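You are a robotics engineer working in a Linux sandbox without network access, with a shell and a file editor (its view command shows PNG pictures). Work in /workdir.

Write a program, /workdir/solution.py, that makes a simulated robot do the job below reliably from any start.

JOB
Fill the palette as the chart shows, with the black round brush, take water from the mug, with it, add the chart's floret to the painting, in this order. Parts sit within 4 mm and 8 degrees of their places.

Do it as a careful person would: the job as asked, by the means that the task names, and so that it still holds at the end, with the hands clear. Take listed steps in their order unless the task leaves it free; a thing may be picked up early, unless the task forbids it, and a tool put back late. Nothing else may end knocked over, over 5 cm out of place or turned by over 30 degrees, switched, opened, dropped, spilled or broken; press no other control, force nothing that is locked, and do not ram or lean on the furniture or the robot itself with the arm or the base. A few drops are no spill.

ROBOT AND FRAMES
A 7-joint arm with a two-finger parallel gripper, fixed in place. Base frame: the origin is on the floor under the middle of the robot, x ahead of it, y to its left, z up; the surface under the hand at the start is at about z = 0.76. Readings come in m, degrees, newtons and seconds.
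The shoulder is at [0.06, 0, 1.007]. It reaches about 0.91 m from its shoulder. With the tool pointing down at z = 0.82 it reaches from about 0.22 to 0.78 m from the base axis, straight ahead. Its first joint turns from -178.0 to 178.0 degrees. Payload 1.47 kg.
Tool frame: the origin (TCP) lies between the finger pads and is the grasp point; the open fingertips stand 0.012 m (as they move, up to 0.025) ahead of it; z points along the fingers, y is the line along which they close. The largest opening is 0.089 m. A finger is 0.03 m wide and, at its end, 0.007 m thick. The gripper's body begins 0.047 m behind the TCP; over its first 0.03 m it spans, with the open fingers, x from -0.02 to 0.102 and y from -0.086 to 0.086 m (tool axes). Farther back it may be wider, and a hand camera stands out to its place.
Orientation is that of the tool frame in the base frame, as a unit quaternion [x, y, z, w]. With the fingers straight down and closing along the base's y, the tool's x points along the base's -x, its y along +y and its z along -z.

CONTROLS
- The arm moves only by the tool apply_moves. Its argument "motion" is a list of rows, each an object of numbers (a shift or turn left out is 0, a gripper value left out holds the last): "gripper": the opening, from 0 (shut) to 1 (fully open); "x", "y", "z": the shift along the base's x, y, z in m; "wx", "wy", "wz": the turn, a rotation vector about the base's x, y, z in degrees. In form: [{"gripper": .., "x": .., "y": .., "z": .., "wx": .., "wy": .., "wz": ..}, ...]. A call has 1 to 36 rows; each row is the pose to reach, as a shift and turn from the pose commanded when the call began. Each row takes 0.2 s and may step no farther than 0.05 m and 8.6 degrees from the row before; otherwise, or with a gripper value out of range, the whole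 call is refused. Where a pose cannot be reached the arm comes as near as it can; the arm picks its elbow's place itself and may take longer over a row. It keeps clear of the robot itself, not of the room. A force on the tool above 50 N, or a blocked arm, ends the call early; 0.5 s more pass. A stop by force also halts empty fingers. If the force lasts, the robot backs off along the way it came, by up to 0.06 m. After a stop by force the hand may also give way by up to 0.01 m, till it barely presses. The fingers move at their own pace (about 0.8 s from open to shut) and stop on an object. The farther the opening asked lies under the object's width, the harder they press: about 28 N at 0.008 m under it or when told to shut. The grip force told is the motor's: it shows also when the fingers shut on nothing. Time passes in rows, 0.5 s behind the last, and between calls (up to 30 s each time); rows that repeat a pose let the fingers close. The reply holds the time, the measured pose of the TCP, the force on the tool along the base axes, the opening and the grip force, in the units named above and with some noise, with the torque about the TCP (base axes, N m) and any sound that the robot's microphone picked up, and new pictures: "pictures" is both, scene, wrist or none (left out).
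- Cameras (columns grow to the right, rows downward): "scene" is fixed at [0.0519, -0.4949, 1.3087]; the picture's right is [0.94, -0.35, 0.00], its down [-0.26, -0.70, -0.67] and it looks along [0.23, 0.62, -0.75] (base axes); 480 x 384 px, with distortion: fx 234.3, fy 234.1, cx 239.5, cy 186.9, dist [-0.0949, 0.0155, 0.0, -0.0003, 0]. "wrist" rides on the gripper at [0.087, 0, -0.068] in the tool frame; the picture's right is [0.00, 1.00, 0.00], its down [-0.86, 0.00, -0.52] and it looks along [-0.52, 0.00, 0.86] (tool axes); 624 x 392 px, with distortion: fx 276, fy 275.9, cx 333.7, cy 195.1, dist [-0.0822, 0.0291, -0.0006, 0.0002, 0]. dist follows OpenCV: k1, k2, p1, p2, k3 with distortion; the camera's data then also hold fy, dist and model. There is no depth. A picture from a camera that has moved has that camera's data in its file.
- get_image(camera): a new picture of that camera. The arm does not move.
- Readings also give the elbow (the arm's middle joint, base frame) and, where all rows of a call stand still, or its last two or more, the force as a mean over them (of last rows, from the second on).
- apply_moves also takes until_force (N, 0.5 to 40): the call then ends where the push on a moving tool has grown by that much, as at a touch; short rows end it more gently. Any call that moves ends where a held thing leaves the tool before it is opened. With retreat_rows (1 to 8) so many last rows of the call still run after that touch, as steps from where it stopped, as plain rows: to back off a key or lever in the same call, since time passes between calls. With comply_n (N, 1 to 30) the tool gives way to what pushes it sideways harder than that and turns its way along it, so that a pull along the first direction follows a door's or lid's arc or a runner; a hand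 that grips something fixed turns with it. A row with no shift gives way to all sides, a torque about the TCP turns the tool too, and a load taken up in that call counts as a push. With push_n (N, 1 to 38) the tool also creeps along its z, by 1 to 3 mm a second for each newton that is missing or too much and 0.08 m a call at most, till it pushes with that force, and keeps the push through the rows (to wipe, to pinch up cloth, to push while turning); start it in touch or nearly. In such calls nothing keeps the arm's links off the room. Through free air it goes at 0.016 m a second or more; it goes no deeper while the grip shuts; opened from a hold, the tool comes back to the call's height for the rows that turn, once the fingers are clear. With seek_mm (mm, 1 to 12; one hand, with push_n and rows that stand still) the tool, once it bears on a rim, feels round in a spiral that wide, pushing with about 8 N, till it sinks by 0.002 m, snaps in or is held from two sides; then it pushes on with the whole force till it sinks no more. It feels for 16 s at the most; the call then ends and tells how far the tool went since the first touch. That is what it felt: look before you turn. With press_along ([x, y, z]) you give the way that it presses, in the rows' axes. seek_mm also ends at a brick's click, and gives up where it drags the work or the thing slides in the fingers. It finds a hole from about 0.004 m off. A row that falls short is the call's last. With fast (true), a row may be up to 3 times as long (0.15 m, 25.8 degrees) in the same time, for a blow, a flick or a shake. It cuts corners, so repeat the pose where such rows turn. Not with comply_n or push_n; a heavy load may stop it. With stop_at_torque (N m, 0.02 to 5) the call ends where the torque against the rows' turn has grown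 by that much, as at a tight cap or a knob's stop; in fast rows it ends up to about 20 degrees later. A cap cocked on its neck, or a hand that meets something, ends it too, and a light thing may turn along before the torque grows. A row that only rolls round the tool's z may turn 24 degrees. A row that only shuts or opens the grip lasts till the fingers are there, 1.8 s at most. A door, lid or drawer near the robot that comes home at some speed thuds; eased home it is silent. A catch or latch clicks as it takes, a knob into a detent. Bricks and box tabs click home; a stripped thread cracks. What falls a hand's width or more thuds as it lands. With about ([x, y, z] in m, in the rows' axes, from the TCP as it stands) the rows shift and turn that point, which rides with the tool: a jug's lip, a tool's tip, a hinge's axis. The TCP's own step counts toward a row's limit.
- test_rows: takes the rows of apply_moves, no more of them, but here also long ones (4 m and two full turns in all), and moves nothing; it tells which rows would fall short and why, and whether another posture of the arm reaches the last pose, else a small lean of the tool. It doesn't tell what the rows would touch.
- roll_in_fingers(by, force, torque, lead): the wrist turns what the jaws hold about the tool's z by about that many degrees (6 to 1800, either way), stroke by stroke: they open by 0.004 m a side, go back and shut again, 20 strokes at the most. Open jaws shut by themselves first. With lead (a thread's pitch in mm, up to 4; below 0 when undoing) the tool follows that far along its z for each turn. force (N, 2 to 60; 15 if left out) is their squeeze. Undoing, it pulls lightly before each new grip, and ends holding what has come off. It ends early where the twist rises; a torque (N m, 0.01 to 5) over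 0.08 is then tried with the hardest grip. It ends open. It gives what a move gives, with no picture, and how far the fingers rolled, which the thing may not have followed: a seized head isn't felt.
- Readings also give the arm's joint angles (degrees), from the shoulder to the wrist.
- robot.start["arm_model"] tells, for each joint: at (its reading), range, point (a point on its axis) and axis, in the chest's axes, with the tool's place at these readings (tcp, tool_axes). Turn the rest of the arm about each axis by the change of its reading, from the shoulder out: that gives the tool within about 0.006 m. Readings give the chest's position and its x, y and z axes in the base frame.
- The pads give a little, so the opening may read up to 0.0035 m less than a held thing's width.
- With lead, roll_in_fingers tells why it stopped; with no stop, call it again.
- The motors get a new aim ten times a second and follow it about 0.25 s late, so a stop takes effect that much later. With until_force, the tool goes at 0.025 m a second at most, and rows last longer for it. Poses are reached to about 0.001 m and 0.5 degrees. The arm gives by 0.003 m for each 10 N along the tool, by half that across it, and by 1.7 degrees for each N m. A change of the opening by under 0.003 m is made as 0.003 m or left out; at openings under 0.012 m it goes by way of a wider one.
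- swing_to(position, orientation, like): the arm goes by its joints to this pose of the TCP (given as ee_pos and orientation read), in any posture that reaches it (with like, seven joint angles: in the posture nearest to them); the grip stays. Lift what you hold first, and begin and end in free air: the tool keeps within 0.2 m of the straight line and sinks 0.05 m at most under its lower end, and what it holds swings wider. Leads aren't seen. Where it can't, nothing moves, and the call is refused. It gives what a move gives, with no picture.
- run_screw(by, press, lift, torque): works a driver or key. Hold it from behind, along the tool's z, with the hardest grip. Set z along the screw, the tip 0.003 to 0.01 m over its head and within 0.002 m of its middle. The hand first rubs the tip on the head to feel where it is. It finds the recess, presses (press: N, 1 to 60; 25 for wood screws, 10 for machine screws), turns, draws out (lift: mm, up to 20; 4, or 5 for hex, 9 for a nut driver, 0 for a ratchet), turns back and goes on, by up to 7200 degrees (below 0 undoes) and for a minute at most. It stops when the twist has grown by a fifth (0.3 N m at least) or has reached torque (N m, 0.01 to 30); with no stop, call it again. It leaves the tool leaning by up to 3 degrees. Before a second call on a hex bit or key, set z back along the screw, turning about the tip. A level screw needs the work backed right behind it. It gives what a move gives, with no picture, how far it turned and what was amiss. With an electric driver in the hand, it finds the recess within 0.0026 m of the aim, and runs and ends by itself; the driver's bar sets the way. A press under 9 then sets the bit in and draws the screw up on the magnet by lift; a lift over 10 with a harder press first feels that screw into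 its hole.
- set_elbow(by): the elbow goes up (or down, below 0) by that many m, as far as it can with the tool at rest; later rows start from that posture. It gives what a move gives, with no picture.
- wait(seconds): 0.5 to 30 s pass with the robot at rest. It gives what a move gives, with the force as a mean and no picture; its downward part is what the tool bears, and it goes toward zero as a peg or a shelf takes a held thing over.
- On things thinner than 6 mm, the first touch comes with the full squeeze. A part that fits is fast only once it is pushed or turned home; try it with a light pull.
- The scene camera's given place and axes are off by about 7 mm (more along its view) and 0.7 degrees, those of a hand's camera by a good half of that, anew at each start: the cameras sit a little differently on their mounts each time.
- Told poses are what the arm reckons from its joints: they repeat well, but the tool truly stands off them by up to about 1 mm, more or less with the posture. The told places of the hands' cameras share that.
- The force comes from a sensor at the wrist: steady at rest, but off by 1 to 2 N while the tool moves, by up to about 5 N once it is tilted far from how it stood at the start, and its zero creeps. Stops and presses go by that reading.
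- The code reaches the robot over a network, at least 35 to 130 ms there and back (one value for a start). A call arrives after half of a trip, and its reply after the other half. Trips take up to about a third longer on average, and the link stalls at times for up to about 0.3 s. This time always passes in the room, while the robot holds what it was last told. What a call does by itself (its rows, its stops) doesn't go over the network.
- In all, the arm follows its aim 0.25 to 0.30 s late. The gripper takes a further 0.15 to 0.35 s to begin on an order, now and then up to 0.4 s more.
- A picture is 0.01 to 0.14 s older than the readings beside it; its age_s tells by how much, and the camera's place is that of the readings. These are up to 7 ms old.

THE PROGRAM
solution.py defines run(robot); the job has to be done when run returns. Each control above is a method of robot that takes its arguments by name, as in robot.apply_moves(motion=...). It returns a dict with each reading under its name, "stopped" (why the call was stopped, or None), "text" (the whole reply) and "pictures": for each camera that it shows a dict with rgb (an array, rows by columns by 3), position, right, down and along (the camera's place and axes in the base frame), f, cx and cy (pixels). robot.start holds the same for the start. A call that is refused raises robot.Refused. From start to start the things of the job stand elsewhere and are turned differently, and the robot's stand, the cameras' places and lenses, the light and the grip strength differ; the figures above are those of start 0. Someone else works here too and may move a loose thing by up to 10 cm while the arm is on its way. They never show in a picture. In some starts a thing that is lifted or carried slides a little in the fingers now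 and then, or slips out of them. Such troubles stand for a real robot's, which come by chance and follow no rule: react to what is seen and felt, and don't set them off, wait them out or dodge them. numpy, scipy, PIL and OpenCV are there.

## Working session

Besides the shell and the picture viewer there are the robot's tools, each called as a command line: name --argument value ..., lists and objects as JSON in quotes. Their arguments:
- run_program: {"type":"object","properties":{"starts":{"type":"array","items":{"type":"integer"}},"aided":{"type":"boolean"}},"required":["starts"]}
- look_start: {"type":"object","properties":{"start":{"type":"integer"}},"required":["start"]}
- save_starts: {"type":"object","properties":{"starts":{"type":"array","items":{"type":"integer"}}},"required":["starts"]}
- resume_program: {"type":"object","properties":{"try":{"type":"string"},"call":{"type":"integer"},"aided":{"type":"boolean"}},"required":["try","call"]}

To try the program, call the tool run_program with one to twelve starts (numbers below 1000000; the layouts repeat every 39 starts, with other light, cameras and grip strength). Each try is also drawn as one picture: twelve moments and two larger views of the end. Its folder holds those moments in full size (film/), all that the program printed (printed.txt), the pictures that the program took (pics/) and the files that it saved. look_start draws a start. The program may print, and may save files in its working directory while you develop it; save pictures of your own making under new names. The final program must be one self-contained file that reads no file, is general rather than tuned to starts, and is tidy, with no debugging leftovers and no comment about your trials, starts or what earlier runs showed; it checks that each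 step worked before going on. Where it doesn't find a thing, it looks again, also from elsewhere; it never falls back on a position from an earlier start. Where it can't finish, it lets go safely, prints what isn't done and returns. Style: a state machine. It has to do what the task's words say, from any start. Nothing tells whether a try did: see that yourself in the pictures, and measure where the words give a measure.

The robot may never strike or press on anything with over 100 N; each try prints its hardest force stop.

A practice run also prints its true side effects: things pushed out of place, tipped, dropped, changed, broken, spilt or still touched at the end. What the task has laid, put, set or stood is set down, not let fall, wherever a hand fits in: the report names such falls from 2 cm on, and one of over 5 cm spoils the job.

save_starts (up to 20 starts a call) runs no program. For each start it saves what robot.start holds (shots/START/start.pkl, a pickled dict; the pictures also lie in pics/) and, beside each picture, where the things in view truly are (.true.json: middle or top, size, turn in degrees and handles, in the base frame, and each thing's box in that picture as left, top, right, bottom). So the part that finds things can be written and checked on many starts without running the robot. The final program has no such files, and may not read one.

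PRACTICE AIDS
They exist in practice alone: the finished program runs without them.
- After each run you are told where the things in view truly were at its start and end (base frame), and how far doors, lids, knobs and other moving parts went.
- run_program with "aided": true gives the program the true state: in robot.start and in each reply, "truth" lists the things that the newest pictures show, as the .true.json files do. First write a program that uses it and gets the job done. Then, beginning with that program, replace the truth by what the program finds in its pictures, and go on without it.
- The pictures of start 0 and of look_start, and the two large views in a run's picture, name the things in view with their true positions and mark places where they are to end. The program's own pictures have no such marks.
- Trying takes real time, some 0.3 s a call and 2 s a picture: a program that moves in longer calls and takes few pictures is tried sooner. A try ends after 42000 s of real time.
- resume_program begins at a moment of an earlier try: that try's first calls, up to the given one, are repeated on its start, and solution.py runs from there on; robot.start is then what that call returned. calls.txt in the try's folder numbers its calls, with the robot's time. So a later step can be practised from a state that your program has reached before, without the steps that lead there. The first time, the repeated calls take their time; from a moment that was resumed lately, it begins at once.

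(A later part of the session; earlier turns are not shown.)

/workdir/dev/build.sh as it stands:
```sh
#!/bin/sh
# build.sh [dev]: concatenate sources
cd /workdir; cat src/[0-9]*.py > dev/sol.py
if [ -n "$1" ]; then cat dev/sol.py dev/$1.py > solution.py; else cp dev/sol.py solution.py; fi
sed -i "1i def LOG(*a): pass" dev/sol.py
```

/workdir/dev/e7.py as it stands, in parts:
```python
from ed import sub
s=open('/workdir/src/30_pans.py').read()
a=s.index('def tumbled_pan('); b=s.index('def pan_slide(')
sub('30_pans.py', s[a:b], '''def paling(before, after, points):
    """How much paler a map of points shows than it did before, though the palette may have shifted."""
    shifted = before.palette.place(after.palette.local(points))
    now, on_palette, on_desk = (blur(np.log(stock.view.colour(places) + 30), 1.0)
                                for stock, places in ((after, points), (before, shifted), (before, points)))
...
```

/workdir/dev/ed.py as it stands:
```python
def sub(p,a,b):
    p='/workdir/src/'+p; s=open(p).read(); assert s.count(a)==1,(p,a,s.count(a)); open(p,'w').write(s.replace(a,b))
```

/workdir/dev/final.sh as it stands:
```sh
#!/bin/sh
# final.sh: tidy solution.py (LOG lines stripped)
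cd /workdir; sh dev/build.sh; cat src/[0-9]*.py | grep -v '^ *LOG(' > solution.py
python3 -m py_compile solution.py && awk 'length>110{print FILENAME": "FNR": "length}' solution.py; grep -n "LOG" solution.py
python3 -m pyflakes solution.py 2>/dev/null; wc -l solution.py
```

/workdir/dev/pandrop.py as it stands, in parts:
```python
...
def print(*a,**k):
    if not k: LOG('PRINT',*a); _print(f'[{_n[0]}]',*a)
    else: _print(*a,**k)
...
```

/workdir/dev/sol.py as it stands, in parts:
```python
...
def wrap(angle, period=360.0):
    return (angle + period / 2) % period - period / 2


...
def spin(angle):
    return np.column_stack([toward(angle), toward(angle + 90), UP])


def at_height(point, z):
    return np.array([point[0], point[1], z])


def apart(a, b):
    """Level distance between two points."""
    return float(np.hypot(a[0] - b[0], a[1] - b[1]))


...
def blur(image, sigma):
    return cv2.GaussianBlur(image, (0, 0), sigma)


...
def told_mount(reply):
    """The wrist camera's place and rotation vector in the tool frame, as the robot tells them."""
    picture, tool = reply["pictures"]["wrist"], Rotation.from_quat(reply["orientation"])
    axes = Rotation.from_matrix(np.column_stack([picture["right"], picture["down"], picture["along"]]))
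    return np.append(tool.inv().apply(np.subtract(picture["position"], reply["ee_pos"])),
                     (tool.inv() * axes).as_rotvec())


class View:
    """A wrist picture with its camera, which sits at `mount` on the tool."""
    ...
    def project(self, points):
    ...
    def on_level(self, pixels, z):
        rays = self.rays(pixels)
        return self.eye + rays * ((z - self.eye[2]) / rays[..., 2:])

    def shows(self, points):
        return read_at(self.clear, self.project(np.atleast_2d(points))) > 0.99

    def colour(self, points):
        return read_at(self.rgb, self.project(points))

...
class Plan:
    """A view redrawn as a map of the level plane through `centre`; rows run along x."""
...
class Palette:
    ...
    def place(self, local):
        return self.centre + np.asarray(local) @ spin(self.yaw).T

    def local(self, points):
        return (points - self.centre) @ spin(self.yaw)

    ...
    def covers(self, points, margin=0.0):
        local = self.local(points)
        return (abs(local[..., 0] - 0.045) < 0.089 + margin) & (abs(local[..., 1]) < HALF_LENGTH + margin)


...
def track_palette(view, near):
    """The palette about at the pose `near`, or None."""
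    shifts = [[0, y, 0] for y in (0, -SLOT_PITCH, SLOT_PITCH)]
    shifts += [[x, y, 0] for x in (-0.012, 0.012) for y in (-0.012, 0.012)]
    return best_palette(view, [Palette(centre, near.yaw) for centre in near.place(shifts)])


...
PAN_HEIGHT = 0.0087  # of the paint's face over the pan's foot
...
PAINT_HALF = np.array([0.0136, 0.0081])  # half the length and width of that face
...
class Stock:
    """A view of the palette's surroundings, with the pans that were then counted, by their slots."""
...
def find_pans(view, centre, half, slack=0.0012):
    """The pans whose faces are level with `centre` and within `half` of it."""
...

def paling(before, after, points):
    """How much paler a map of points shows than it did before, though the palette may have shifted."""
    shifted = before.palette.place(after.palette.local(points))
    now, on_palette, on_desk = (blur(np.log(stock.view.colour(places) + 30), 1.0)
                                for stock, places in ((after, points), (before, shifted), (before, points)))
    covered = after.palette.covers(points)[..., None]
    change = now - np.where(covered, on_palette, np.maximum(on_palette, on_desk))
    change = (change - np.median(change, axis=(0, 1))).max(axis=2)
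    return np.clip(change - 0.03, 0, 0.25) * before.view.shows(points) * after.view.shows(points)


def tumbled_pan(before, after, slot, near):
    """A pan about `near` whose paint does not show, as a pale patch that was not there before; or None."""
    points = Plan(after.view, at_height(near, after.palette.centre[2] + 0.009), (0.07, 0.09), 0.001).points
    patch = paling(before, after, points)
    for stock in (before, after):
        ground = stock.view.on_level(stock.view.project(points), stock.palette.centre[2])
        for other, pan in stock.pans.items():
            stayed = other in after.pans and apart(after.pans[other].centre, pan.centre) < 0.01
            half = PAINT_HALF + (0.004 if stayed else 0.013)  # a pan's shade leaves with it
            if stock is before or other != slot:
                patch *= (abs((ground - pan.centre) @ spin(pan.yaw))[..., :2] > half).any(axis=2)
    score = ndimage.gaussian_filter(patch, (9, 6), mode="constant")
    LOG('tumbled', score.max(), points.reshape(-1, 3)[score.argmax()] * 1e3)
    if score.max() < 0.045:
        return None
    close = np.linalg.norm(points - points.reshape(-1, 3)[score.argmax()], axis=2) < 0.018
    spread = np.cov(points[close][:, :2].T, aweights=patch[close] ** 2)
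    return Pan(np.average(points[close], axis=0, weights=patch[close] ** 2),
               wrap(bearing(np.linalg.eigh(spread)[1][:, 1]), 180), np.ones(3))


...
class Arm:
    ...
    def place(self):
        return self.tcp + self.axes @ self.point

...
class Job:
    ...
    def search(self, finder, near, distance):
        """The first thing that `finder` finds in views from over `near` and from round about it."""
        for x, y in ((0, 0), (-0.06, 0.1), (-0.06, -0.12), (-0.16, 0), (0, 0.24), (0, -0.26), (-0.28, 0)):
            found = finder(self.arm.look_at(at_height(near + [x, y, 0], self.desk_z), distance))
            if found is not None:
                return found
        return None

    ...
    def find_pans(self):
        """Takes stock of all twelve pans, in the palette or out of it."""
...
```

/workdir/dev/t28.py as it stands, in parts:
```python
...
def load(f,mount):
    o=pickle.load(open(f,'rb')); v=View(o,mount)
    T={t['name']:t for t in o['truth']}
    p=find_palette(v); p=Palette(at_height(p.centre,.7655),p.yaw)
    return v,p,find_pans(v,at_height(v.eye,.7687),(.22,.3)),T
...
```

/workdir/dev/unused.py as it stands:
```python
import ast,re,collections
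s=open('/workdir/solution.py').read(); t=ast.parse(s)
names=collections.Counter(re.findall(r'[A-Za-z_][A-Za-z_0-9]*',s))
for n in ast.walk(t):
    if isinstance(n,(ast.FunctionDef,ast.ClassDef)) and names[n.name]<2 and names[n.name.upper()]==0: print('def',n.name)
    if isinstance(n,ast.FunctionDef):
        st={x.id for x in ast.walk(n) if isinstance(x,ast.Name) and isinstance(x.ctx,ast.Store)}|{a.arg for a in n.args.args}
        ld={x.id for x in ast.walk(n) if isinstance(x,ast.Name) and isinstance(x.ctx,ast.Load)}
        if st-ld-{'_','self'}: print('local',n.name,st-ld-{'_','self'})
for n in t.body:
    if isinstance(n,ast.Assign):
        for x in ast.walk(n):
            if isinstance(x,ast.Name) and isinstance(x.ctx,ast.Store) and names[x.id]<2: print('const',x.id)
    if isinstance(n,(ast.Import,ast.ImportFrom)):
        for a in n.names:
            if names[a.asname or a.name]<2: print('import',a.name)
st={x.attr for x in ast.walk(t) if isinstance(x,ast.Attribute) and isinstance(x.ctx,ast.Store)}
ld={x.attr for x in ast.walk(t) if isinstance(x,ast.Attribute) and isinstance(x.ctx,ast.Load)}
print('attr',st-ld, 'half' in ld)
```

run_program --starts '[108,1,122,12]' --aided true

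```text
start 108: the program ran to its end; ended at 1427 s after 652 calls; force stops 0; side effects: none; picture: runs/041_start108/film.png
truly, at the start (base frame, m): lemon yellow paint pan middle [0.512, 0.164, 0.764], turned -80.0 degrees; yellow ochre paint pan middle [0.523, -0.219, 0.764], turned -85.0 degrees; orange paint pan middle [0.473, -0.23, 0.764], turned -86.0 degrees; scarlet paint pan middle [0.602, 0.208, 0.764], turned -86.0 degrees; rose paint pan middle [0.524, -0.151, 0.764], turned -97.0 degrees; violet paint pan middle [0.594, 0.154, 0.764], turned -94.0 degrees; ultramarine paint pan middle [0.57, -0.223, 0.764], turned -87.0 degrees; turquoise paint pan middle [0.437, 0.207, 0.764], turned -95.0 degrees; sap green paint pan middle [0.578, -0.167, 0.764], turned -100.0 degrees; burnt sienna paint pan middle [0.451, 0.161, 0.764], turned -76.0 degrees; blue grey paint pan middle [0.526, 0.2, 0.764], turned -89.0 degrees; lamp black paint pan middle [0.477, -0.18, 0.764], turned -97.0 degrees; black round brush middle [0.705, -0.056, 0.774], turned -57.0 degrees; marbled mug middle [0.722, -0.247, 0.812], turned -91.0 degrees; begun flower painting middle [0.749, -0.003, 0.769], its own corners [[0.678, 0.075, 0.769], [0.651, -0.041, 0.769], [0.821, -0.081, 0.769], [0.848, 0.035, 0.769]], 100% lying open; folding palette middle [0.524, 0.003, 0.766], turned -101.0 degrees
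truly, at the end (base frame, m): lemon yellow paint pan middle [0.565, 0.095, 0.766], turned -101.0 degrees; yellow ochre paint pan middle [0.558, 0.058, 0.766], turned -102.0 degrees; orange paint pan middle [0.549, 0.02, 0.766], turned -101.0 degrees; scarlet paint pan middle [0.541, -0.017, 0.766], turned -100.0 degrees; rose paint pan middle [0.534, -0.055, 0.766], turned -101.0 degrees; violet paint pan middle [0.527, -0.094, 0.766], turned -101.0 degrees; ultramarine paint pan middle [0.527, 0.102, 0.766], turned -102.0 degrees; turquoise paint pan middle [0.519, 0.066, 0.766], turned -102.0 degrees; sap green paint pan middle [0.56, -0.137, 0.769], turned -103.0 degrees; burnt sienna paint pan middle [0.451, 0.161, 0.764], turned -76.0 degrees; blue grey paint pan middle [0.526, 0.2, 0.764], turned -89.0 degrees; lamp black paint pan middle [0.477, -0.18, 0.764], turned -97.0 degrees; black round brush middle [0.706, -0.057, 0.774], turned -56.0 degrees; marbled mug middle [0.722, -0.247, 0.812], turned -91.0 degrees; begun flower painting middle [0.749, -0.003, 0.769], its own corners [[0.678, 0.075, 0.769], [0.651, -0.041, 0.769], [0.821, -0.081, 0.769], [0.848, 0.035, 0.769]], 100% lying open; folding palette middle [0.526, 0.005, 0.766], turned -102.0 degrees
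truly, parts that move: palette lid turns from 0 (shut) to 180 (open) degrees: 180 at the start, 180 to 180 on the way, 180 at the end
[44] GRIP_PAN: the fingers missed the pan
[74] SET_PAN_DOWN: a move was stopped (stopped in row 12: the held thing left the tool; the commanded pose is now the measured one)
[152] RESCUE_PAN: the pan is not where it was
[160] RESCUE_PAN: the pan is not where it was
[168] RESCUE_PAN: the pan is not where it was
[176] RESCUE_PAN: the pan is not where it was
[184] RESCUE_PAN: the pan is not where it was
[192] RESCUE_PAN: the pan is not where it was
[200] RESCUE_PAN: the pan is not where it was
[208] RESCUE_PAN: the pan is not where it was
[208] Not done: filling the palette, taking water from the mug, painting the floret.

start 1: the program ran to its end; ended at 1654 s after 727 calls; force stops 0; side effects: none; picture: runs/041_start1/film.png
truly, at the start (base frame, m): lemon yellow paint pan middle [0.579, 0.175, 0.764], turned -90.0 degrees; yellow ochre paint pan middle [0.558, -0.224, 0.764], turned -112.0 degrees; orange paint pan middle [0.5, -0.247, 0.764], turned -119.0 degrees; scarlet paint pan middle [0.641, 0.211, 0.764], turned -95.0 degrees; rose paint pan middle [0.552, -0.165, 0.764], turned -89.0 degrees; violet paint pan middle [0.631, 0.171, 0.764], turned -89.0 degrees; ultramarine paint pan middle [0.619, -0.24, 0.764], turned -105.0 degrees; turquoise paint pan middle [0.478, 0.232, 0.764], turned -74.0 degrees; sap green paint pan middle [0.607, -0.16, 0.764], turned -92.0 degrees; burnt sienna paint pan middle [0.483, 0.181, 0.764], turned -95.0 degrees; blue grey paint pan middle [0.558, 0.218, 0.764], turned -99.0 degrees; lamp black paint pan middle [0.483, -0.163, 0.764], turned -84.0 degrees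; black round brush middle [0.755, -0.056, 0.774], turned -57.0 degrees; marbled mug middle [0.765, -0.218, 0.812], turned -98.0 degrees; begun flower painting middle [0.799, -0.003, 0.769], its own corners [[0.728, 0.075, 0.769], [0.701, -0.041, 0.769], [0.871, -0.081, 0.769], [0.898, 0.035, 0.769]], 100% lying open; eraser middle [0.58, 0.27, 0.766], turned -20.0 degrees
truly, at the end (base frame, m): lemon yellow paint pan middle [0.616, 0.101, 0.766], turned -105.0 degrees; yellow ochre paint pan middle [0.606, 0.065, 0.766], turned -105.0 degrees; orange paint pan middle [0.595, 0.027, 0.766], turned -106.0 degrees; scarlet paint pan middle [0.586, -0.009, 0.766], turned -105.0 degrees; rose paint pan middle [0.576, -0.048, 0.766], turned -105.0 degrees; violet paint pan middle [0.565, -0.084, 0.766], turned -106.0 degrees; ultramarine paint pan middle [0.577, 0.112, 0.766], turned -106.0 degrees; turquoise paint pan middle [0.567, 0.074, 0.766], turned -105.0 degrees; sap green paint pan middle [0.558, 0.037, 0.766], turned -106.0 degrees; burnt sienna paint pan middle [0.548, 0.0, 0.766], turned -106.0 degrees; blue grey paint pan middle [0.538, -0.037, 0.766], turned -104.0 degrees; lamp black paint pan middle [0.528, -0.074, 0.766], turned -105.0 degrees; black round brush middle [0.761, -0.057, 0.773], turned -56.0 degrees; marbled mug middle [0.765, -0.218, 0.812], turned -98.0 degrees; begun flower painting middle [0.799, -0.003, 0.769], its own corners [[0.728, 0.075, 0.769], [0.701, -0.041, 0.769], [0.871, -0.081, 0.769], [0.898, 0.035, 0.769]], 100% lying open; folding palette middle [0.572, 0.014, 0.766], turned -105.0 degrees
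truly, parts that move: palette lid turns from 0 (shut) to 180 (open) degrees: 180 at the start, 180 to 180 on the way, 180 at the end
[45] RESCUE_PAN: the pan is not to be gripped
[68] RESCUE_PAN: the pan is not to be gripped
[191] RESCUE_PAN: the pan is not to be gripped
[197] RESCUE_PAN: the pan is not to be gripped
[211] Not done: taking water from the mug, painting the floret.

start 122: the program ran to its end; ended at 589 s after 263 calls; force stops 0; side effects: none; picture: runs/041_start122/film.png
truly, at the start (base frame, m): lemon yellow paint pan middle [0.505, 0.212, 0.764], turned -64.0 degrees; yellow ochre paint pan middle [0.523, -0.177, 0.764], turned -96.0 degrees; orange paint pan middle [0.438, -0.185, 0.764], turned -95.0 degrees; scarlet paint pan middle [0.563, 0.251, 0.764], turned -89.0 degrees; rose paint pan middle [0.513, -0.104, 0.764], turned -82.0 degrees; violet paint pan middle [0.571, 0.212, 0.764], turned -93.0 degrees; ultramarine paint pan middle [0.576, -0.164, 0.764], turned -92.0 degrees; turquoise paint pan middle [0.433, 0.285, 0.764], turned -88.0 degrees; sap green paint pan middle [0.566, -0.115, 0.764], turned -95.0 degrees; burnt sienna paint pan middle [0.455, 0.223, 0.764], turned -93.0 degrees; blue grey paint pan middle [0.491, 0.271, 0.764], turned -92.0 degrees; lamp black paint pan middle [0.426, -0.129, 0.764], turned -91.0 degrees; black round brush middle [0.705, -0.006, 0.774], turned -57.0 degrees; marbled mug middle [0.711, -0.168, 0.812], turned -93.0 degrees; begun flower painting middle [0.75, 0.047, 0.769], its own corners [[0.678, 0.125, 0.769], [0.651, 0.009, 0.769], [0.821, -0.031, 0.769], [0.848, 0.085, 0.769]], 100% lying open; folding palette middle [0.524, 0.053, 0.766], turned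 -101.0 degrees
truly, at the end (base frame, m): lemon yellow paint pan middle [0.56, 0.135, 0.766], turned -100.0 degrees; yellow ochre paint pan middle [0.535, -0.087, 0.77], turned -99.0 degrees; orange paint pan middle [0.438, -0.185, 0.764], turned -95.0 degrees; scarlet paint pan middle [0.563, 0.251, 0.764], turned -89.0 degrees; rose paint pan middle [0.512, -0.106, 0.764], turned -86.0 degrees; violet paint pan middle [0.571, 0.213, 0.764], turned -93.0 degrees; ultramarine paint pan middle [0.576, -0.164, 0.764], turned -92.0 degrees; turquoise paint pan middle [0.433, 0.285, 0.764], turned -88.0 degrees; sap green paint pan middle [0.566, -0.115, 0.764], turned -95.0 degrees; burnt sienna paint pan middle [0.455, 0.223, 0.764], turned -93.0 degrees; blue grey paint pan middle [0.491, 0.271, 0.764], turned -92.0 degrees; lamp black paint pan middle [0.426, -0.129, 0.764], turned -91.0 degrees; black round brush middle [0.706, -0.007, 0.774], turned -53.0 degrees; marbled mug middle [0.711, -0.168, 0.812], turned -93.0 degrees; begun flower painting middle [0.75, 0.047, 0.769], its own corners [[0.678, 0.125, 0.769], [0.651, 0.009, 0.769], [0.821, -0.031, 0.769], [0.848, 0.085, 0.769]], 100% lying open; folding palette middle [0.524, 0.044, 0.766], turned -100.0 degrees
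truly, parts that move: palette lid turns from 0 (shut) to 180 (open) degrees: 180 at the start, 180 to 180 on the way, 180 at the end; pad cover turns from 0 (shut) to 184 (open) degrees: -0 at the start, -0 to -0 on the way, -0 at the end; brush tuft turns from 0 (shut) to 75 (open) degrees: 0 at the start, 0 to 0 on the way, 0 at the end
[16] RESCUE_PAN: the pan is not to be gripped
[41] RESCUE_PAN: the pan is not where it was
[49] RESCUE_PAN: the pan is not where it was
[57] RESCUE_PAN: the pan is not where it was
[65] RESCUE_PAN: the pan is not where it was
[73] RESCUE_PAN: the pan is not where it was
[79] RESCUE_PAN: the pan is not to be gripped
[87] RESCUE_PAN: the pan is not where it was
[95] RESCUE_PAN: the pan is not where it was
[103] RESCUE_PAN: the pan is not where it was
[103] Not done: filling the palette, taking water from the mug, painting the floret.

start 12: the program ran to its end; ended at 1390 s after 632 calls; force stops 0; side effects: none; picture: runs/041_start12/film.png
truly, at the start (base frame, m): lemon yellow paint pan middle [0.55, 0.226, 0.764], turned -81.0 degrees; yellow ochre paint pan middle [0.564, -0.167, 0.764], turned -88.0 degrees; orange paint pan middle [0.477, -0.18, 0.764], turned -63.0 degrees; scarlet paint pan middle [0.62, 0.271, 0.764], turned -94.0 degrees; rose paint pan middle [0.57, -0.123, 0.764], turned -89.0 degrees; violet paint pan middle [0.615, 0.233, 0.764], turned -102.0 degrees; ultramarine paint pan middle [0.641, -0.158, 0.764], turned -84.0 degrees; turquoise paint pan middle [0.491, 0.276, 0.764], turned -83.0 degrees; sap green paint pan middle [0.644, -0.115, 0.764], turned -95.0 degrees; burnt sienna paint pan middle [0.495, 0.208, 0.764], turned -92.0 degrees; blue grey paint pan middle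 [0.559, 0.265, 0.764], turned -92.0 degrees; lamp black paint pan middle [0.479, -0.125, 0.764], turned -112.0 degrees; black round brush middle [0.755, -0.006, 0.774], turned -57.0 degrees; marbled mug middle [0.791, -0.185, 0.812], turned -94.0 degrees; begun flower painting middle [0.799, 0.047, 0.769], its own corners [[0.728, 0.125, 0.769], [0.701, 0.01, 0.769], [0.871, -0.031, 0.769], [0.898, 0.085, 0.769]], 100% lying open; blotting cloth middle [0.588, -0.337, 0.763], its own corners [[0.496, -0.258, 0.763], [0.509, -0.425, 0.763], [0.675, -0.414, 0.766], [0.663, -0.247, 0.763]], 100% lying open
truly, at the end (base frame, m): lemon yellow paint pan middle [0.611, 0.124, 0.766], turned -96.0 degrees; yellow ochre paint pan middle [0.608, 0.084, 0.766], turned -96.0 degrees; orange paint pan middle [0.603, 0.046, 0.766], turned -96.0 degrees; scarlet paint pan middle [0.6, 0.009, 0.766], turned -96.0 degrees; rose paint pan middle [0.595, -0.029, 0.766], turned -96.0 degrees; violet paint pan middle [0.592, -0.068, 0.766], turned -97.0 degrees; ultramarine paint pan middle [0.574, 0.126, 0.766], turned -96.0 degrees; turquoise paint pan middle [0.569, 0.088, 0.766], turned -97.0 degrees; sap green paint pan middle [0.565, 0.051, 0.766], turned -96.0 degrees; burnt sienna paint pan middle [0.562, 0.012, 0.766], turned -96.0 degrees; blue grey paint pan middle [0.558, -0.027, 0.766], turned -95.0 degrees; lamp black paint pan middle [0.554, -0.065, 0.766], turned -95.0 degrees; black round brush middle [0.758, -0.008, 0.774], turned -45.0 degrees; marbled mug middle [0.791, -0.185, 0.812], turned -94.0 degrees; begun flower painting middle [0.801, 0.047, 0.769], its own corners [[0.728, 0.124, 0.769], [0.702, 0.008, 0.769], [0.873, -0.031, 0.769], [0.899, 0.086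, 0.769]], 100% lying open; folding palette middle [0.583, 0.029, 0.766], turned -96.0 degrees
truly, parts that move: palette lid turns from 0 (shut) to 180 (open) degrees: 180 at the start, 180 to 180 on the way, 180 at the end
[83] GRIP_PAN: the pan is not where it was
[196] Not done: taking water from the mug, painting the floret.
```

```bash
cd /workdir; sh dev/final.sh; grep -E "TRUE|tumbled|TESTDROP" runs/041_start108/log.txt | tail -19 | head -7 | cut -c1-160; grep -E "TRUE|tumbled|TESTDROP|grip " runs/041_start122/log.txt | tail -22 | cut -c1-160; ls runs/041_start108 | sed -n '136,153p' | tr '\n' ' '; echo; ls runs/041_start122 | sed -n '22,42p' | tr '\n' ' '; ls dev
```

```text
1674 solution.py
[130,462] TESTDROP 7 11 [7, 8, 9, 10, 11, 12]
[134,466] TRUE [('turquoise', [0.52, 0.081, 0.769], -101.0, 17)] [521.65  80.48 768.86]
[144,509] TESTDROP 8 5 [3, 4, 5, 6, 7, 8, 9, 10, 11, 12, 13, 14, 15]
[152,517] TRUE [('sap green', [0.56, -0.137, 0.769], -103.0, 90)] [548.96 -83.78 768.86]
[152,517] tumbled 0.018585978 [ 500.96 -100.78  774.66]
[160,531] TRUE [('sap green', [0.56, -0.137, 0.769], -103.0, 90)] [548.96 -83.78 768.86]
[160,531] tumbled 0.029036839 [552.96 -41.78 774.66]
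[22,81]   grip 90 0.015 0.6079463720179484 0.03
[33,116] TESTDROP 1 8 [7, 8, 9, 10, 11, 12, 13, 14, 15, 16, 17, 18, 19, 20]
[41,133] TRUE [('yellow oc', [0.535, -0.087, 0.77], -99.0, 49)] [537.32 -47.65 768.77]
[41,133] tumbled 0.024227485 [558.32  33.35 774.57]
[49,144] TRUE [('yellow oc', [0.535, -0.087, 0.77], -99.0, 49)] [537.32 -47.65 768.77]
[49,144] tumbled 0.024643624 [556.32  29.35 774.57]
[57,161] TRUE [('yellow oc', [0.535, -0.087, 0.77], -99.0, 49)] [537.32 -47.65 768.77]
[57,161] tumbled 0.029253341 [555.32  31.35 774.57]
[65,178] TRUE [('yellow oc', [0.535, -0.087, 0.77], -99.0, 49)] [537.32 -47.65 768.77]
[65,178] tumbled 0.023567753 [557.32  30.35 774.57]
[73,195] TRUE [('yellow oc', [0.535, -0.087, 0.77], -99.0, 49)] [537.32 -47.65 768.77]
[73,195] tumbled 0.022465605 [528.32 -84.65 774.57]
[79,204] TRUE [('yellow oc', [0.535, -0.087, 0.77], -99.0, 49)] [535.14 -74.87 768.77]
[79,204] tumbled 0.048571713 [ 520.14 -145.87  774.57]
[79,214]   grip 0 0.008 -0.10094846756041834 0.0044
[79,219]   grip 90 0.004 0.26020606453930945 0.0264
[87,228] TRUE [('yellow oc', [0.535, -0.087, 0.77], -99.0, 49)] [537.32 -47.65 768.77]
[87,228] tumbled 0.024039423 [544.32 -18.65 774.57]
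[95,245] TRUE [('yellow oc', [0.535, -0.087, 0.77], -99.0, 49)] [537.32 -47.65 768.77]
[95,245] tumbled 0.027395835 [555.32  29.35 774.57]
[103,262] TRUE [('yellow oc', [0.535, -0.087, 0.77], -99.0, 49)] [537.32 -47.65 768.77]
[103,262] tumbled 0.02214491 [502.32 -60.65 774.57]
136_rescue_pan.pkl 137_right_pan.pkl 138_find_pans.pkl 139_find_pans.pkl 140_find_pans.pkl 141_grip_pan.pkl 142_seat_pan.pkl 143_seat_pan.pkl 144_grip_pan.pkl 145_find_pans.pkl 146_find_pans.pkl 147_find_pans.pkl 148_find_pans.pkl 149_find_pans.pkl 150_find_pans.pkl 151_find_pans.pkl 152_rescue_pan.pkl 153_find_pans.pkl 
022_rescue_pan.pkl 023_rescue_pan.pkl 024_rescue_pan.pkl 025_right_pan.pkl 026_find_pans.pkl 027_find_pans.pkl 028_find_pans.pkl 029_find_pans.pkl 030_grip_pan.pkl 031_seat_pan.pkl 032_seat_pan.pkl 033_grip_pan.pkl 034_find_pans.pkl 035_find_pans.pkl 036_find_pans.pkl 037_find_pans.pkl 038_find_pans.pkl 039_find_pans.pkl 040_find_pans.pkl 041_rescue_pan.pkl 042_find_pans.pkl P3.npy
build.sh
chk.py
creep.py
drop.py
e1.py
e2.py
e3.py
e4.py
e5.py
e6.py
e7.py
e8.py
e9.py
ed.py
exp1.py
exp2.py
exp3.py
final.sh
fitpal.py
fl2.py
florets.py
g1.py
g2.py
g3.py
g4.py
g5.py
g6.py
g7.py
g8.py
g9.py
geo.py
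kin.py
last_final.py
lib0.py
mont.py
pandrop.py
probe.py
pv.py
rec.py
show.py
sol.py
sol2.py
sol_old.py
t1.py
t10.py
t11.py
t12.py
t13.py
t14.py
t15.py
t16.py
t17.py
t18.py
t19.py
t2.py
t20.py
t21.py
t22.py
t23.py
t24.py
t25.py
t26.py
t27.py
t28.py
t29.py
t3.py
t30.py
t31.py
t32.py
t4.py
t5.py
t6.py
t7.py
t8.py
t9.py
truth.py
unused.py
```

```bash
cd /workdir; cat > dev/t33.py <<'EOF'
import pickle, sys, numpy as np, cv2
from sol import *
rows=[]
for run,ids,p in (('041_start108',(138,145,147,152),(0.56,-0.137,0.775)),('041_start122',(26,34,36,41),(0.535,-0.087,0.775))):
    row=[]
    for i in ids:
        import glob
        r=pickle.load(open(glob.glob(f'runs/{run}/{i:03d}_*.pkl')[0],'rb'))
        v=View(r,told_mount(r))
        pl=Plan(v,np.array(p),0.05,0.0003)
        row.append(np.clip(pl.rgb,0,255).astype(np.uint8))
    rows.append(np.hstack(row))
cv2.imwrite('v/a.png',np.vstack(rows)[...,::-1])
EOF
python3 dev/t33.py; cat dev/t32.py | head -50
```

```text
import pickle,numpy as np
from sol import *
np.set_printoptions(suppress=True,precision=0)
out=[]
for d,ref,now,t in pickle.load(open('v/cases.pkl','rb')):
    c=np.array(t['centre']); B=dict(enumerate(ref[2])); A={}
    for i,p in enumerate(now[2]):
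        if apart(p.centre,c)>.009: A[next((k for k,q in B.items() if apart(q.centre,p.centre)<.01),50+i)]=p
    p=tumbled_pan(Stock(ref[0],ref[1],B),Stock(now[0],now[1],A),99,c+[.01,.02*np.sign(ref[1].centre[1]-c[1]),0])
    out.append(p and f'{(p.centre-c)[:2]*1e3} {p.yaw:.0f}')
print(out)
```

View /workdir/v/a.png

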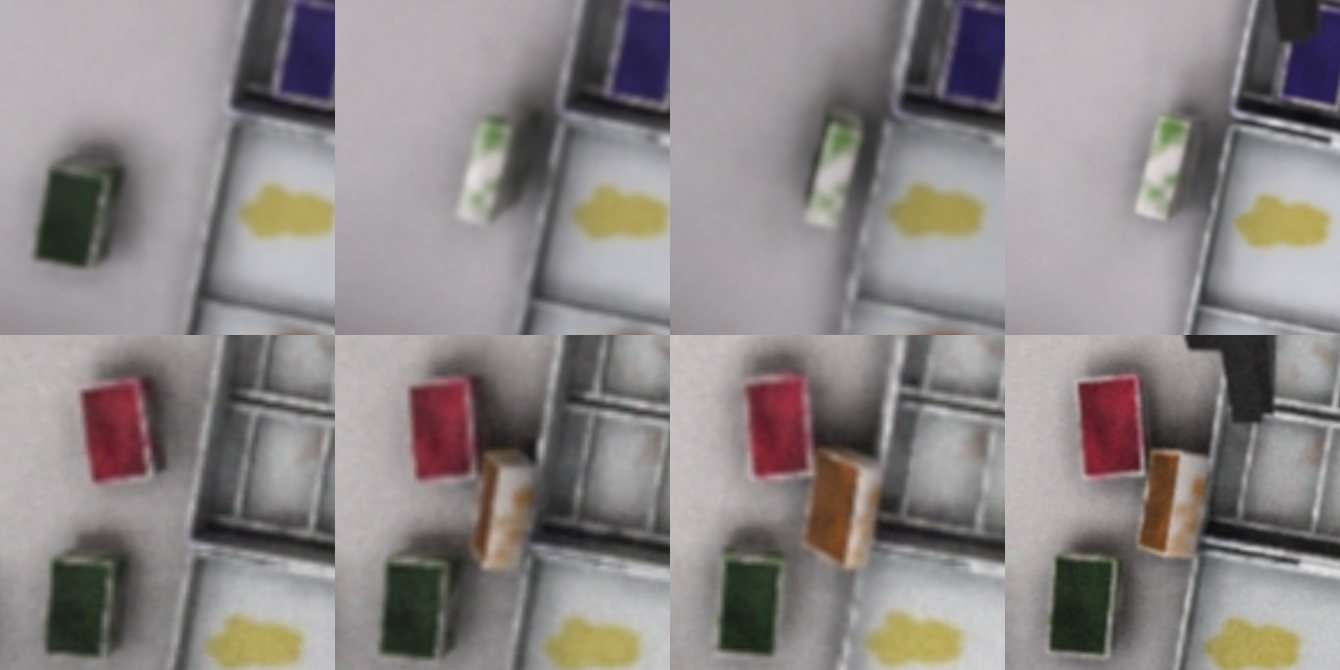

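```bash
cd /workdir; cp -r src /tmp/src_bak; cp dev/sol.py dev/sol_old.py; cat > dev/e10.py <<'EOF'
from ed import sub
s = open('/workdir/src/30_pans.py').read()
a, b = s.index('def paling('), s.index("    score = ndimage.gaussian_filter(patch")
sub('30_pans.py', s[a:b], '''def changes(before, after, points):
    """How much paler a map of points has grown, and the desk more patterned, since an earlier stock."""
    shifted = before.palette.place(after.palette.local(points))
    maps = [blur(np.log(stock.view.colour(places) + 30), 1.0)
            for stock, places in ((after, points), (before, shifted), (before, points))]
    covered = after.palette.covers(points)
    paler = maps[0] - np.where(covered[..., None], maps[1], np.maximum(*maps[1:]))
    paler = (paler - np.median(paler, axis=(0, 1))).max(axis=2)
    details = [ndimage.maximum_filter(abs(logs - blur(logs, 2.5)).max(axis=2), size)
               for logs, size in zip(maps, (4, 6, 6))]
    patterned = 2.0 * (details[0] - np.maximum(*details[1:])) * ~covered
    shown = before.view.shows(points) & after.view.shows(points)
    return [np.clip(change - 0.03, 0, 0.25) * shown for change in (paler, patterned)]


def clear_of(stock, points, slots, margin):
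    """Which points of a map are that far from the faces of these pans, as the stock's view shows them."""
    ground = stock.view.on_level(stock.view.project(points), stock.palette.centre[2])
    offsets = [abs((ground - pan.centre) @ spin(pan.yaw))[..., :2] for pan in map(stock.pans.get, slots)]
    return np.all([(offset > PAINT_HALF + margin).any(axis=2) for offset in offsets], axis=0)


def tumbled_pan(before, after, slot, near):
    """A pan about `near` whose paint is not up, as a patch that was not there before; or None."""
    points = Plan(after.view, at_height(near, after.palette.centre[2] + 0.009), (0.07, 0.09), 0.001).points
    paler, patterned = changes(before, after, points)
    stayed = {other for other, pan in before.pans.items()
              if other in after.pans and apart(after.pans[other].centre, pan.centre) < 0.01}
    paler *= clear_of(before, points, stayed, 0.004)
    paler *= clear_of(before, points, set(before.pans) - stayed, 0.013)  # a pan's shade leaves with it
    patch = np.maximum(paler, patterned) * clear_of(after, points, set(after.pans) - {slot}, 0.004)
''')
EOF
python3 dev/e10.py; sh dev/final.sh; cat > dev/t34.py <<'EOF'
import pickle, glob, re, os, numpy as np
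import sol, sol_old
from sol import *
np.set_printoptions(suppress=True,precision=0)
def stock(run,i,mount,guess):
    r=pickle.load(open(glob.glob(f'runs/{run}/{i:03d}_*.pkl')[0],'rb'))
    v=View(r,mount)
    t=[t for t in r['truth'] if t['name']=='folding palette'][0]
    p=track_palette(v,Palette(np.array([*t['centre'][:2],.7655]),t['yaw']+90))
    p=Palette(at_height(p.centre,.7655),p.yaw)
    pans=find_pans(v,at_height(v.eye,.76+PAN_HEIGHT),(.22,.3))
    tr=[t for t in r['truth'] if 'paint pan' in t['name']]
    d={}
    for q in pans:
        t=min(tr,key=lambda t:apart(t['centre'],q.centre))
        if apart(t['centre'],q.centre)<.01: d[t['name']]=q
    return Stock(v,p,d),tr
if not os.path.exists('v/cases2.pkl'):
    cases=[]
    for run in sorted(glob.glob('runs/035_*')+glob.glob('runs/041_*')+glob.glob('runs/034_*')):
        run=run[5:]; log=open(f'runs/{run}/log.txt').read()
        mount=np.array(re.search(r'cal \[([^\]]*)\]',log).group(1).split(),float)/1e3
        firsts=[int(m) for m in re.findall(r'\[(\d+),\d+\] pans 1 ',log)]
        for m in re.finditer(r'\[(\d+),\d+\] TESTDROP',log):
            k=int(m.group(1)); ref=max(f for f in firsts if f<=k); nx=[f for f in firsts if f>k]
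            if not nx: continue
            tm=re.search(r'TRUE .*\[([^\]]*)\]\n',log[m.end():])
            try:
                A,tr=stock(run,nx[0],mount,None)
                lost=[t for t in tr if t.get('tilt',0)>30 and t['name'] not in A.pans]
                B,_=stock(run,ref,mount,None)
            except Exception as e: print(run,k,e); continue
            if tm: cases.append((run,k,B,A,lost,np.array(tm.group(1).split(),float)/1e3))
    pickle.dump(cases,open('v/cases2.pkl','wb'))
neg=[]
for run,k,B,A,lost,near in pickle.load(open('v/cases2.pkl','rb')):
    out=[]
    for M in (sol_old,sol):
        sc=[]; M.LOG=lambda *a: sc.append(a[1])
        p=M.tumbled_pan(B,A,'x',near)
        out.append((round(float(sc[-1]),3), lost and p and f"{(p.centre-lost[0]['centre'])[:2]*1e3} {wrap(p.yaw-lost[0]['yaw']-90,180):.0f}"))
    if lost: print(run,k,lost[0]['tilt'],'pal' if A.palette.covers(np.array(lost[0]['centre'])) else 'DESK',out)
    else: neg.append((out[0][0],out[1][0]))
print(len(neg),np.sort(neg,axis=0)[-8:].T.tolist())
EOF
python3 dev/t34.py
```

```text
1683 solution.py
034_start1 31 41 DESK [(0.038, None), (0.187, '[-2. -1.] -3')]
034_start108 10 90 pal [(0.112, '[3. 3.] -30'), (0.112, '[3. 3.] -30')]
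034_start12 10 90 DESK [(0.027, None), (0.027, None)]
034_start5 66 90 DESK [(0.104, '[-1. -1.] -81'), (0.109, '[-2. -0.] -88')]
035_start108 10 90 DESK [(0.059, '[ 3. -1.] 90'), (0.149, '[ 1. -0.] -89')]
035_start12 10 43 DESK [(0.124, '[ 0. -5.] -0'), (0.214, '[ 0. -0.] 1')]
035_start12 41 90 pal [(0.061, '[ 3. -3.] -74'), (0.061, '[ 3. -3.] -74')]
035_start12 78 90 pal [(0.076, '[11. -1.] -70'), (0.076, '[11. -1.] -70')]
035_start5 169 180 DESK [(0.026, None), (0.169, '[-1. 11.] 29')]
041_start108 10 180 DESK [(0.097, '[ 2. -7.] 11'), (0.175, '[ 1. -8.] 17')]
041_start108 144 90 DESK [(0.019, None), (0.133, '[-3.  4.] 2')]
041_start12 10 180 pal [(0.145, '[-1. -2.] -9'), (0.145, '[-1. -2.] -9')]
041_start122 33 49 DESK [(0.033, None), (0.141, '[ 3. -1.] -1')]
65 [[0.053, 0.056, 0.057, 0.061, 0.071, 0.087, 0.098, 0.158], [0.071, 0.087, 0.097, 0.098, 0.142, 0.158, 0.167, 0.194]]
```

```bash
cd /workdir; cat > dev/t35.py <<'EOF'
import pickle, glob, numpy as np
import sol
from sol import *
np.set_printoptions(suppress=True,precision=0)
import re
for run,k,B,A,lost,near in pickle.load(open('v/cases2.pkl','rb')):
    sc=[]; sol.LOG=lambda *a: sc.append(a[1])
    p=sol.tumbled_pan(B,A,'x',near)
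    if lost and not p: print('MISS',run,k,lost[0]['centre'],near*1e3,A.palette.local(np.array(lost[0]['centre']))*1e3)
    if p and not lost:
        log=open(f'runs/{run}/log.txt').read()
        n=[int(m) for m in re.findall(r'\[(\d+),\d+\] pans 1 ',log) if int(m)>k][0]
        r=pickle.load(open(glob.glob(f'runs/{run}/{n:03d}_*.pkl')[0],'rb'))
        t=min((t for t in r['truth'] if 'paint pan' in t['name']),key=lambda t:apart(t['centre'],p.centre))
        print(run,k,round(sc[-1],3),round(apart(t['centre'],p.centre)*1e3),t['name'] in A.pans,A.palette.local(p.centre)*1e3)
EOF
python3 dev/t35.py
```

```text
034_start1 10 0.142 5 False [ -8. 133.   9.]
MISS 034_start12 10 [0.603, 0.178, 0.769] [582. -63. 769.] [  5. 128.   4.]
035_start1 81 0.047 14 False [37.  3.  9.]
035_start1 96 0.097 7 False [  46. -123.    9.]
035_start1 142 0.087 68 True [-90.  27.   9.]
035_start12 62 0.167 2 False [ 10. 132.   9.]
035_start12 137 0.158 67 True [-102.   42.    9.]
035_start12 152 0.048 35 False [  76. -136.    9.]
035_start5 69 0.048 47 False [   7. -135.    9.]
035_start5 141 0.071 77 True [-95.  35.   9.]
035_start5 155 0.098 78 True [-97.  47.   9.]
041_start1 85 0.053 61 True [  19. -142.    9.]
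041_start1 127 0.194 1 False [-60.  78.   9.]
041_start108 88 0.056 45 True [  20. -125.    9.]
041_start12 72 0.061 51 True [  16. -144.    9.]
```

```bash
cd /workdir; sh dev/final.sh; python3 dev/unused.py; grep -n -i -E "open\(|pickle|truth|debug|todo|trial|earlier run|start [0-9]|print\(" solution.py; cp solution.py dev/last_final.py
```

```text
1683 solution.py
attr set() False
1681:            print(f"{state.name}: {trouble}")
1683:    print(f"Not done: {', '.join(job.undone())}." if job.undone() else "The job is done.")
```

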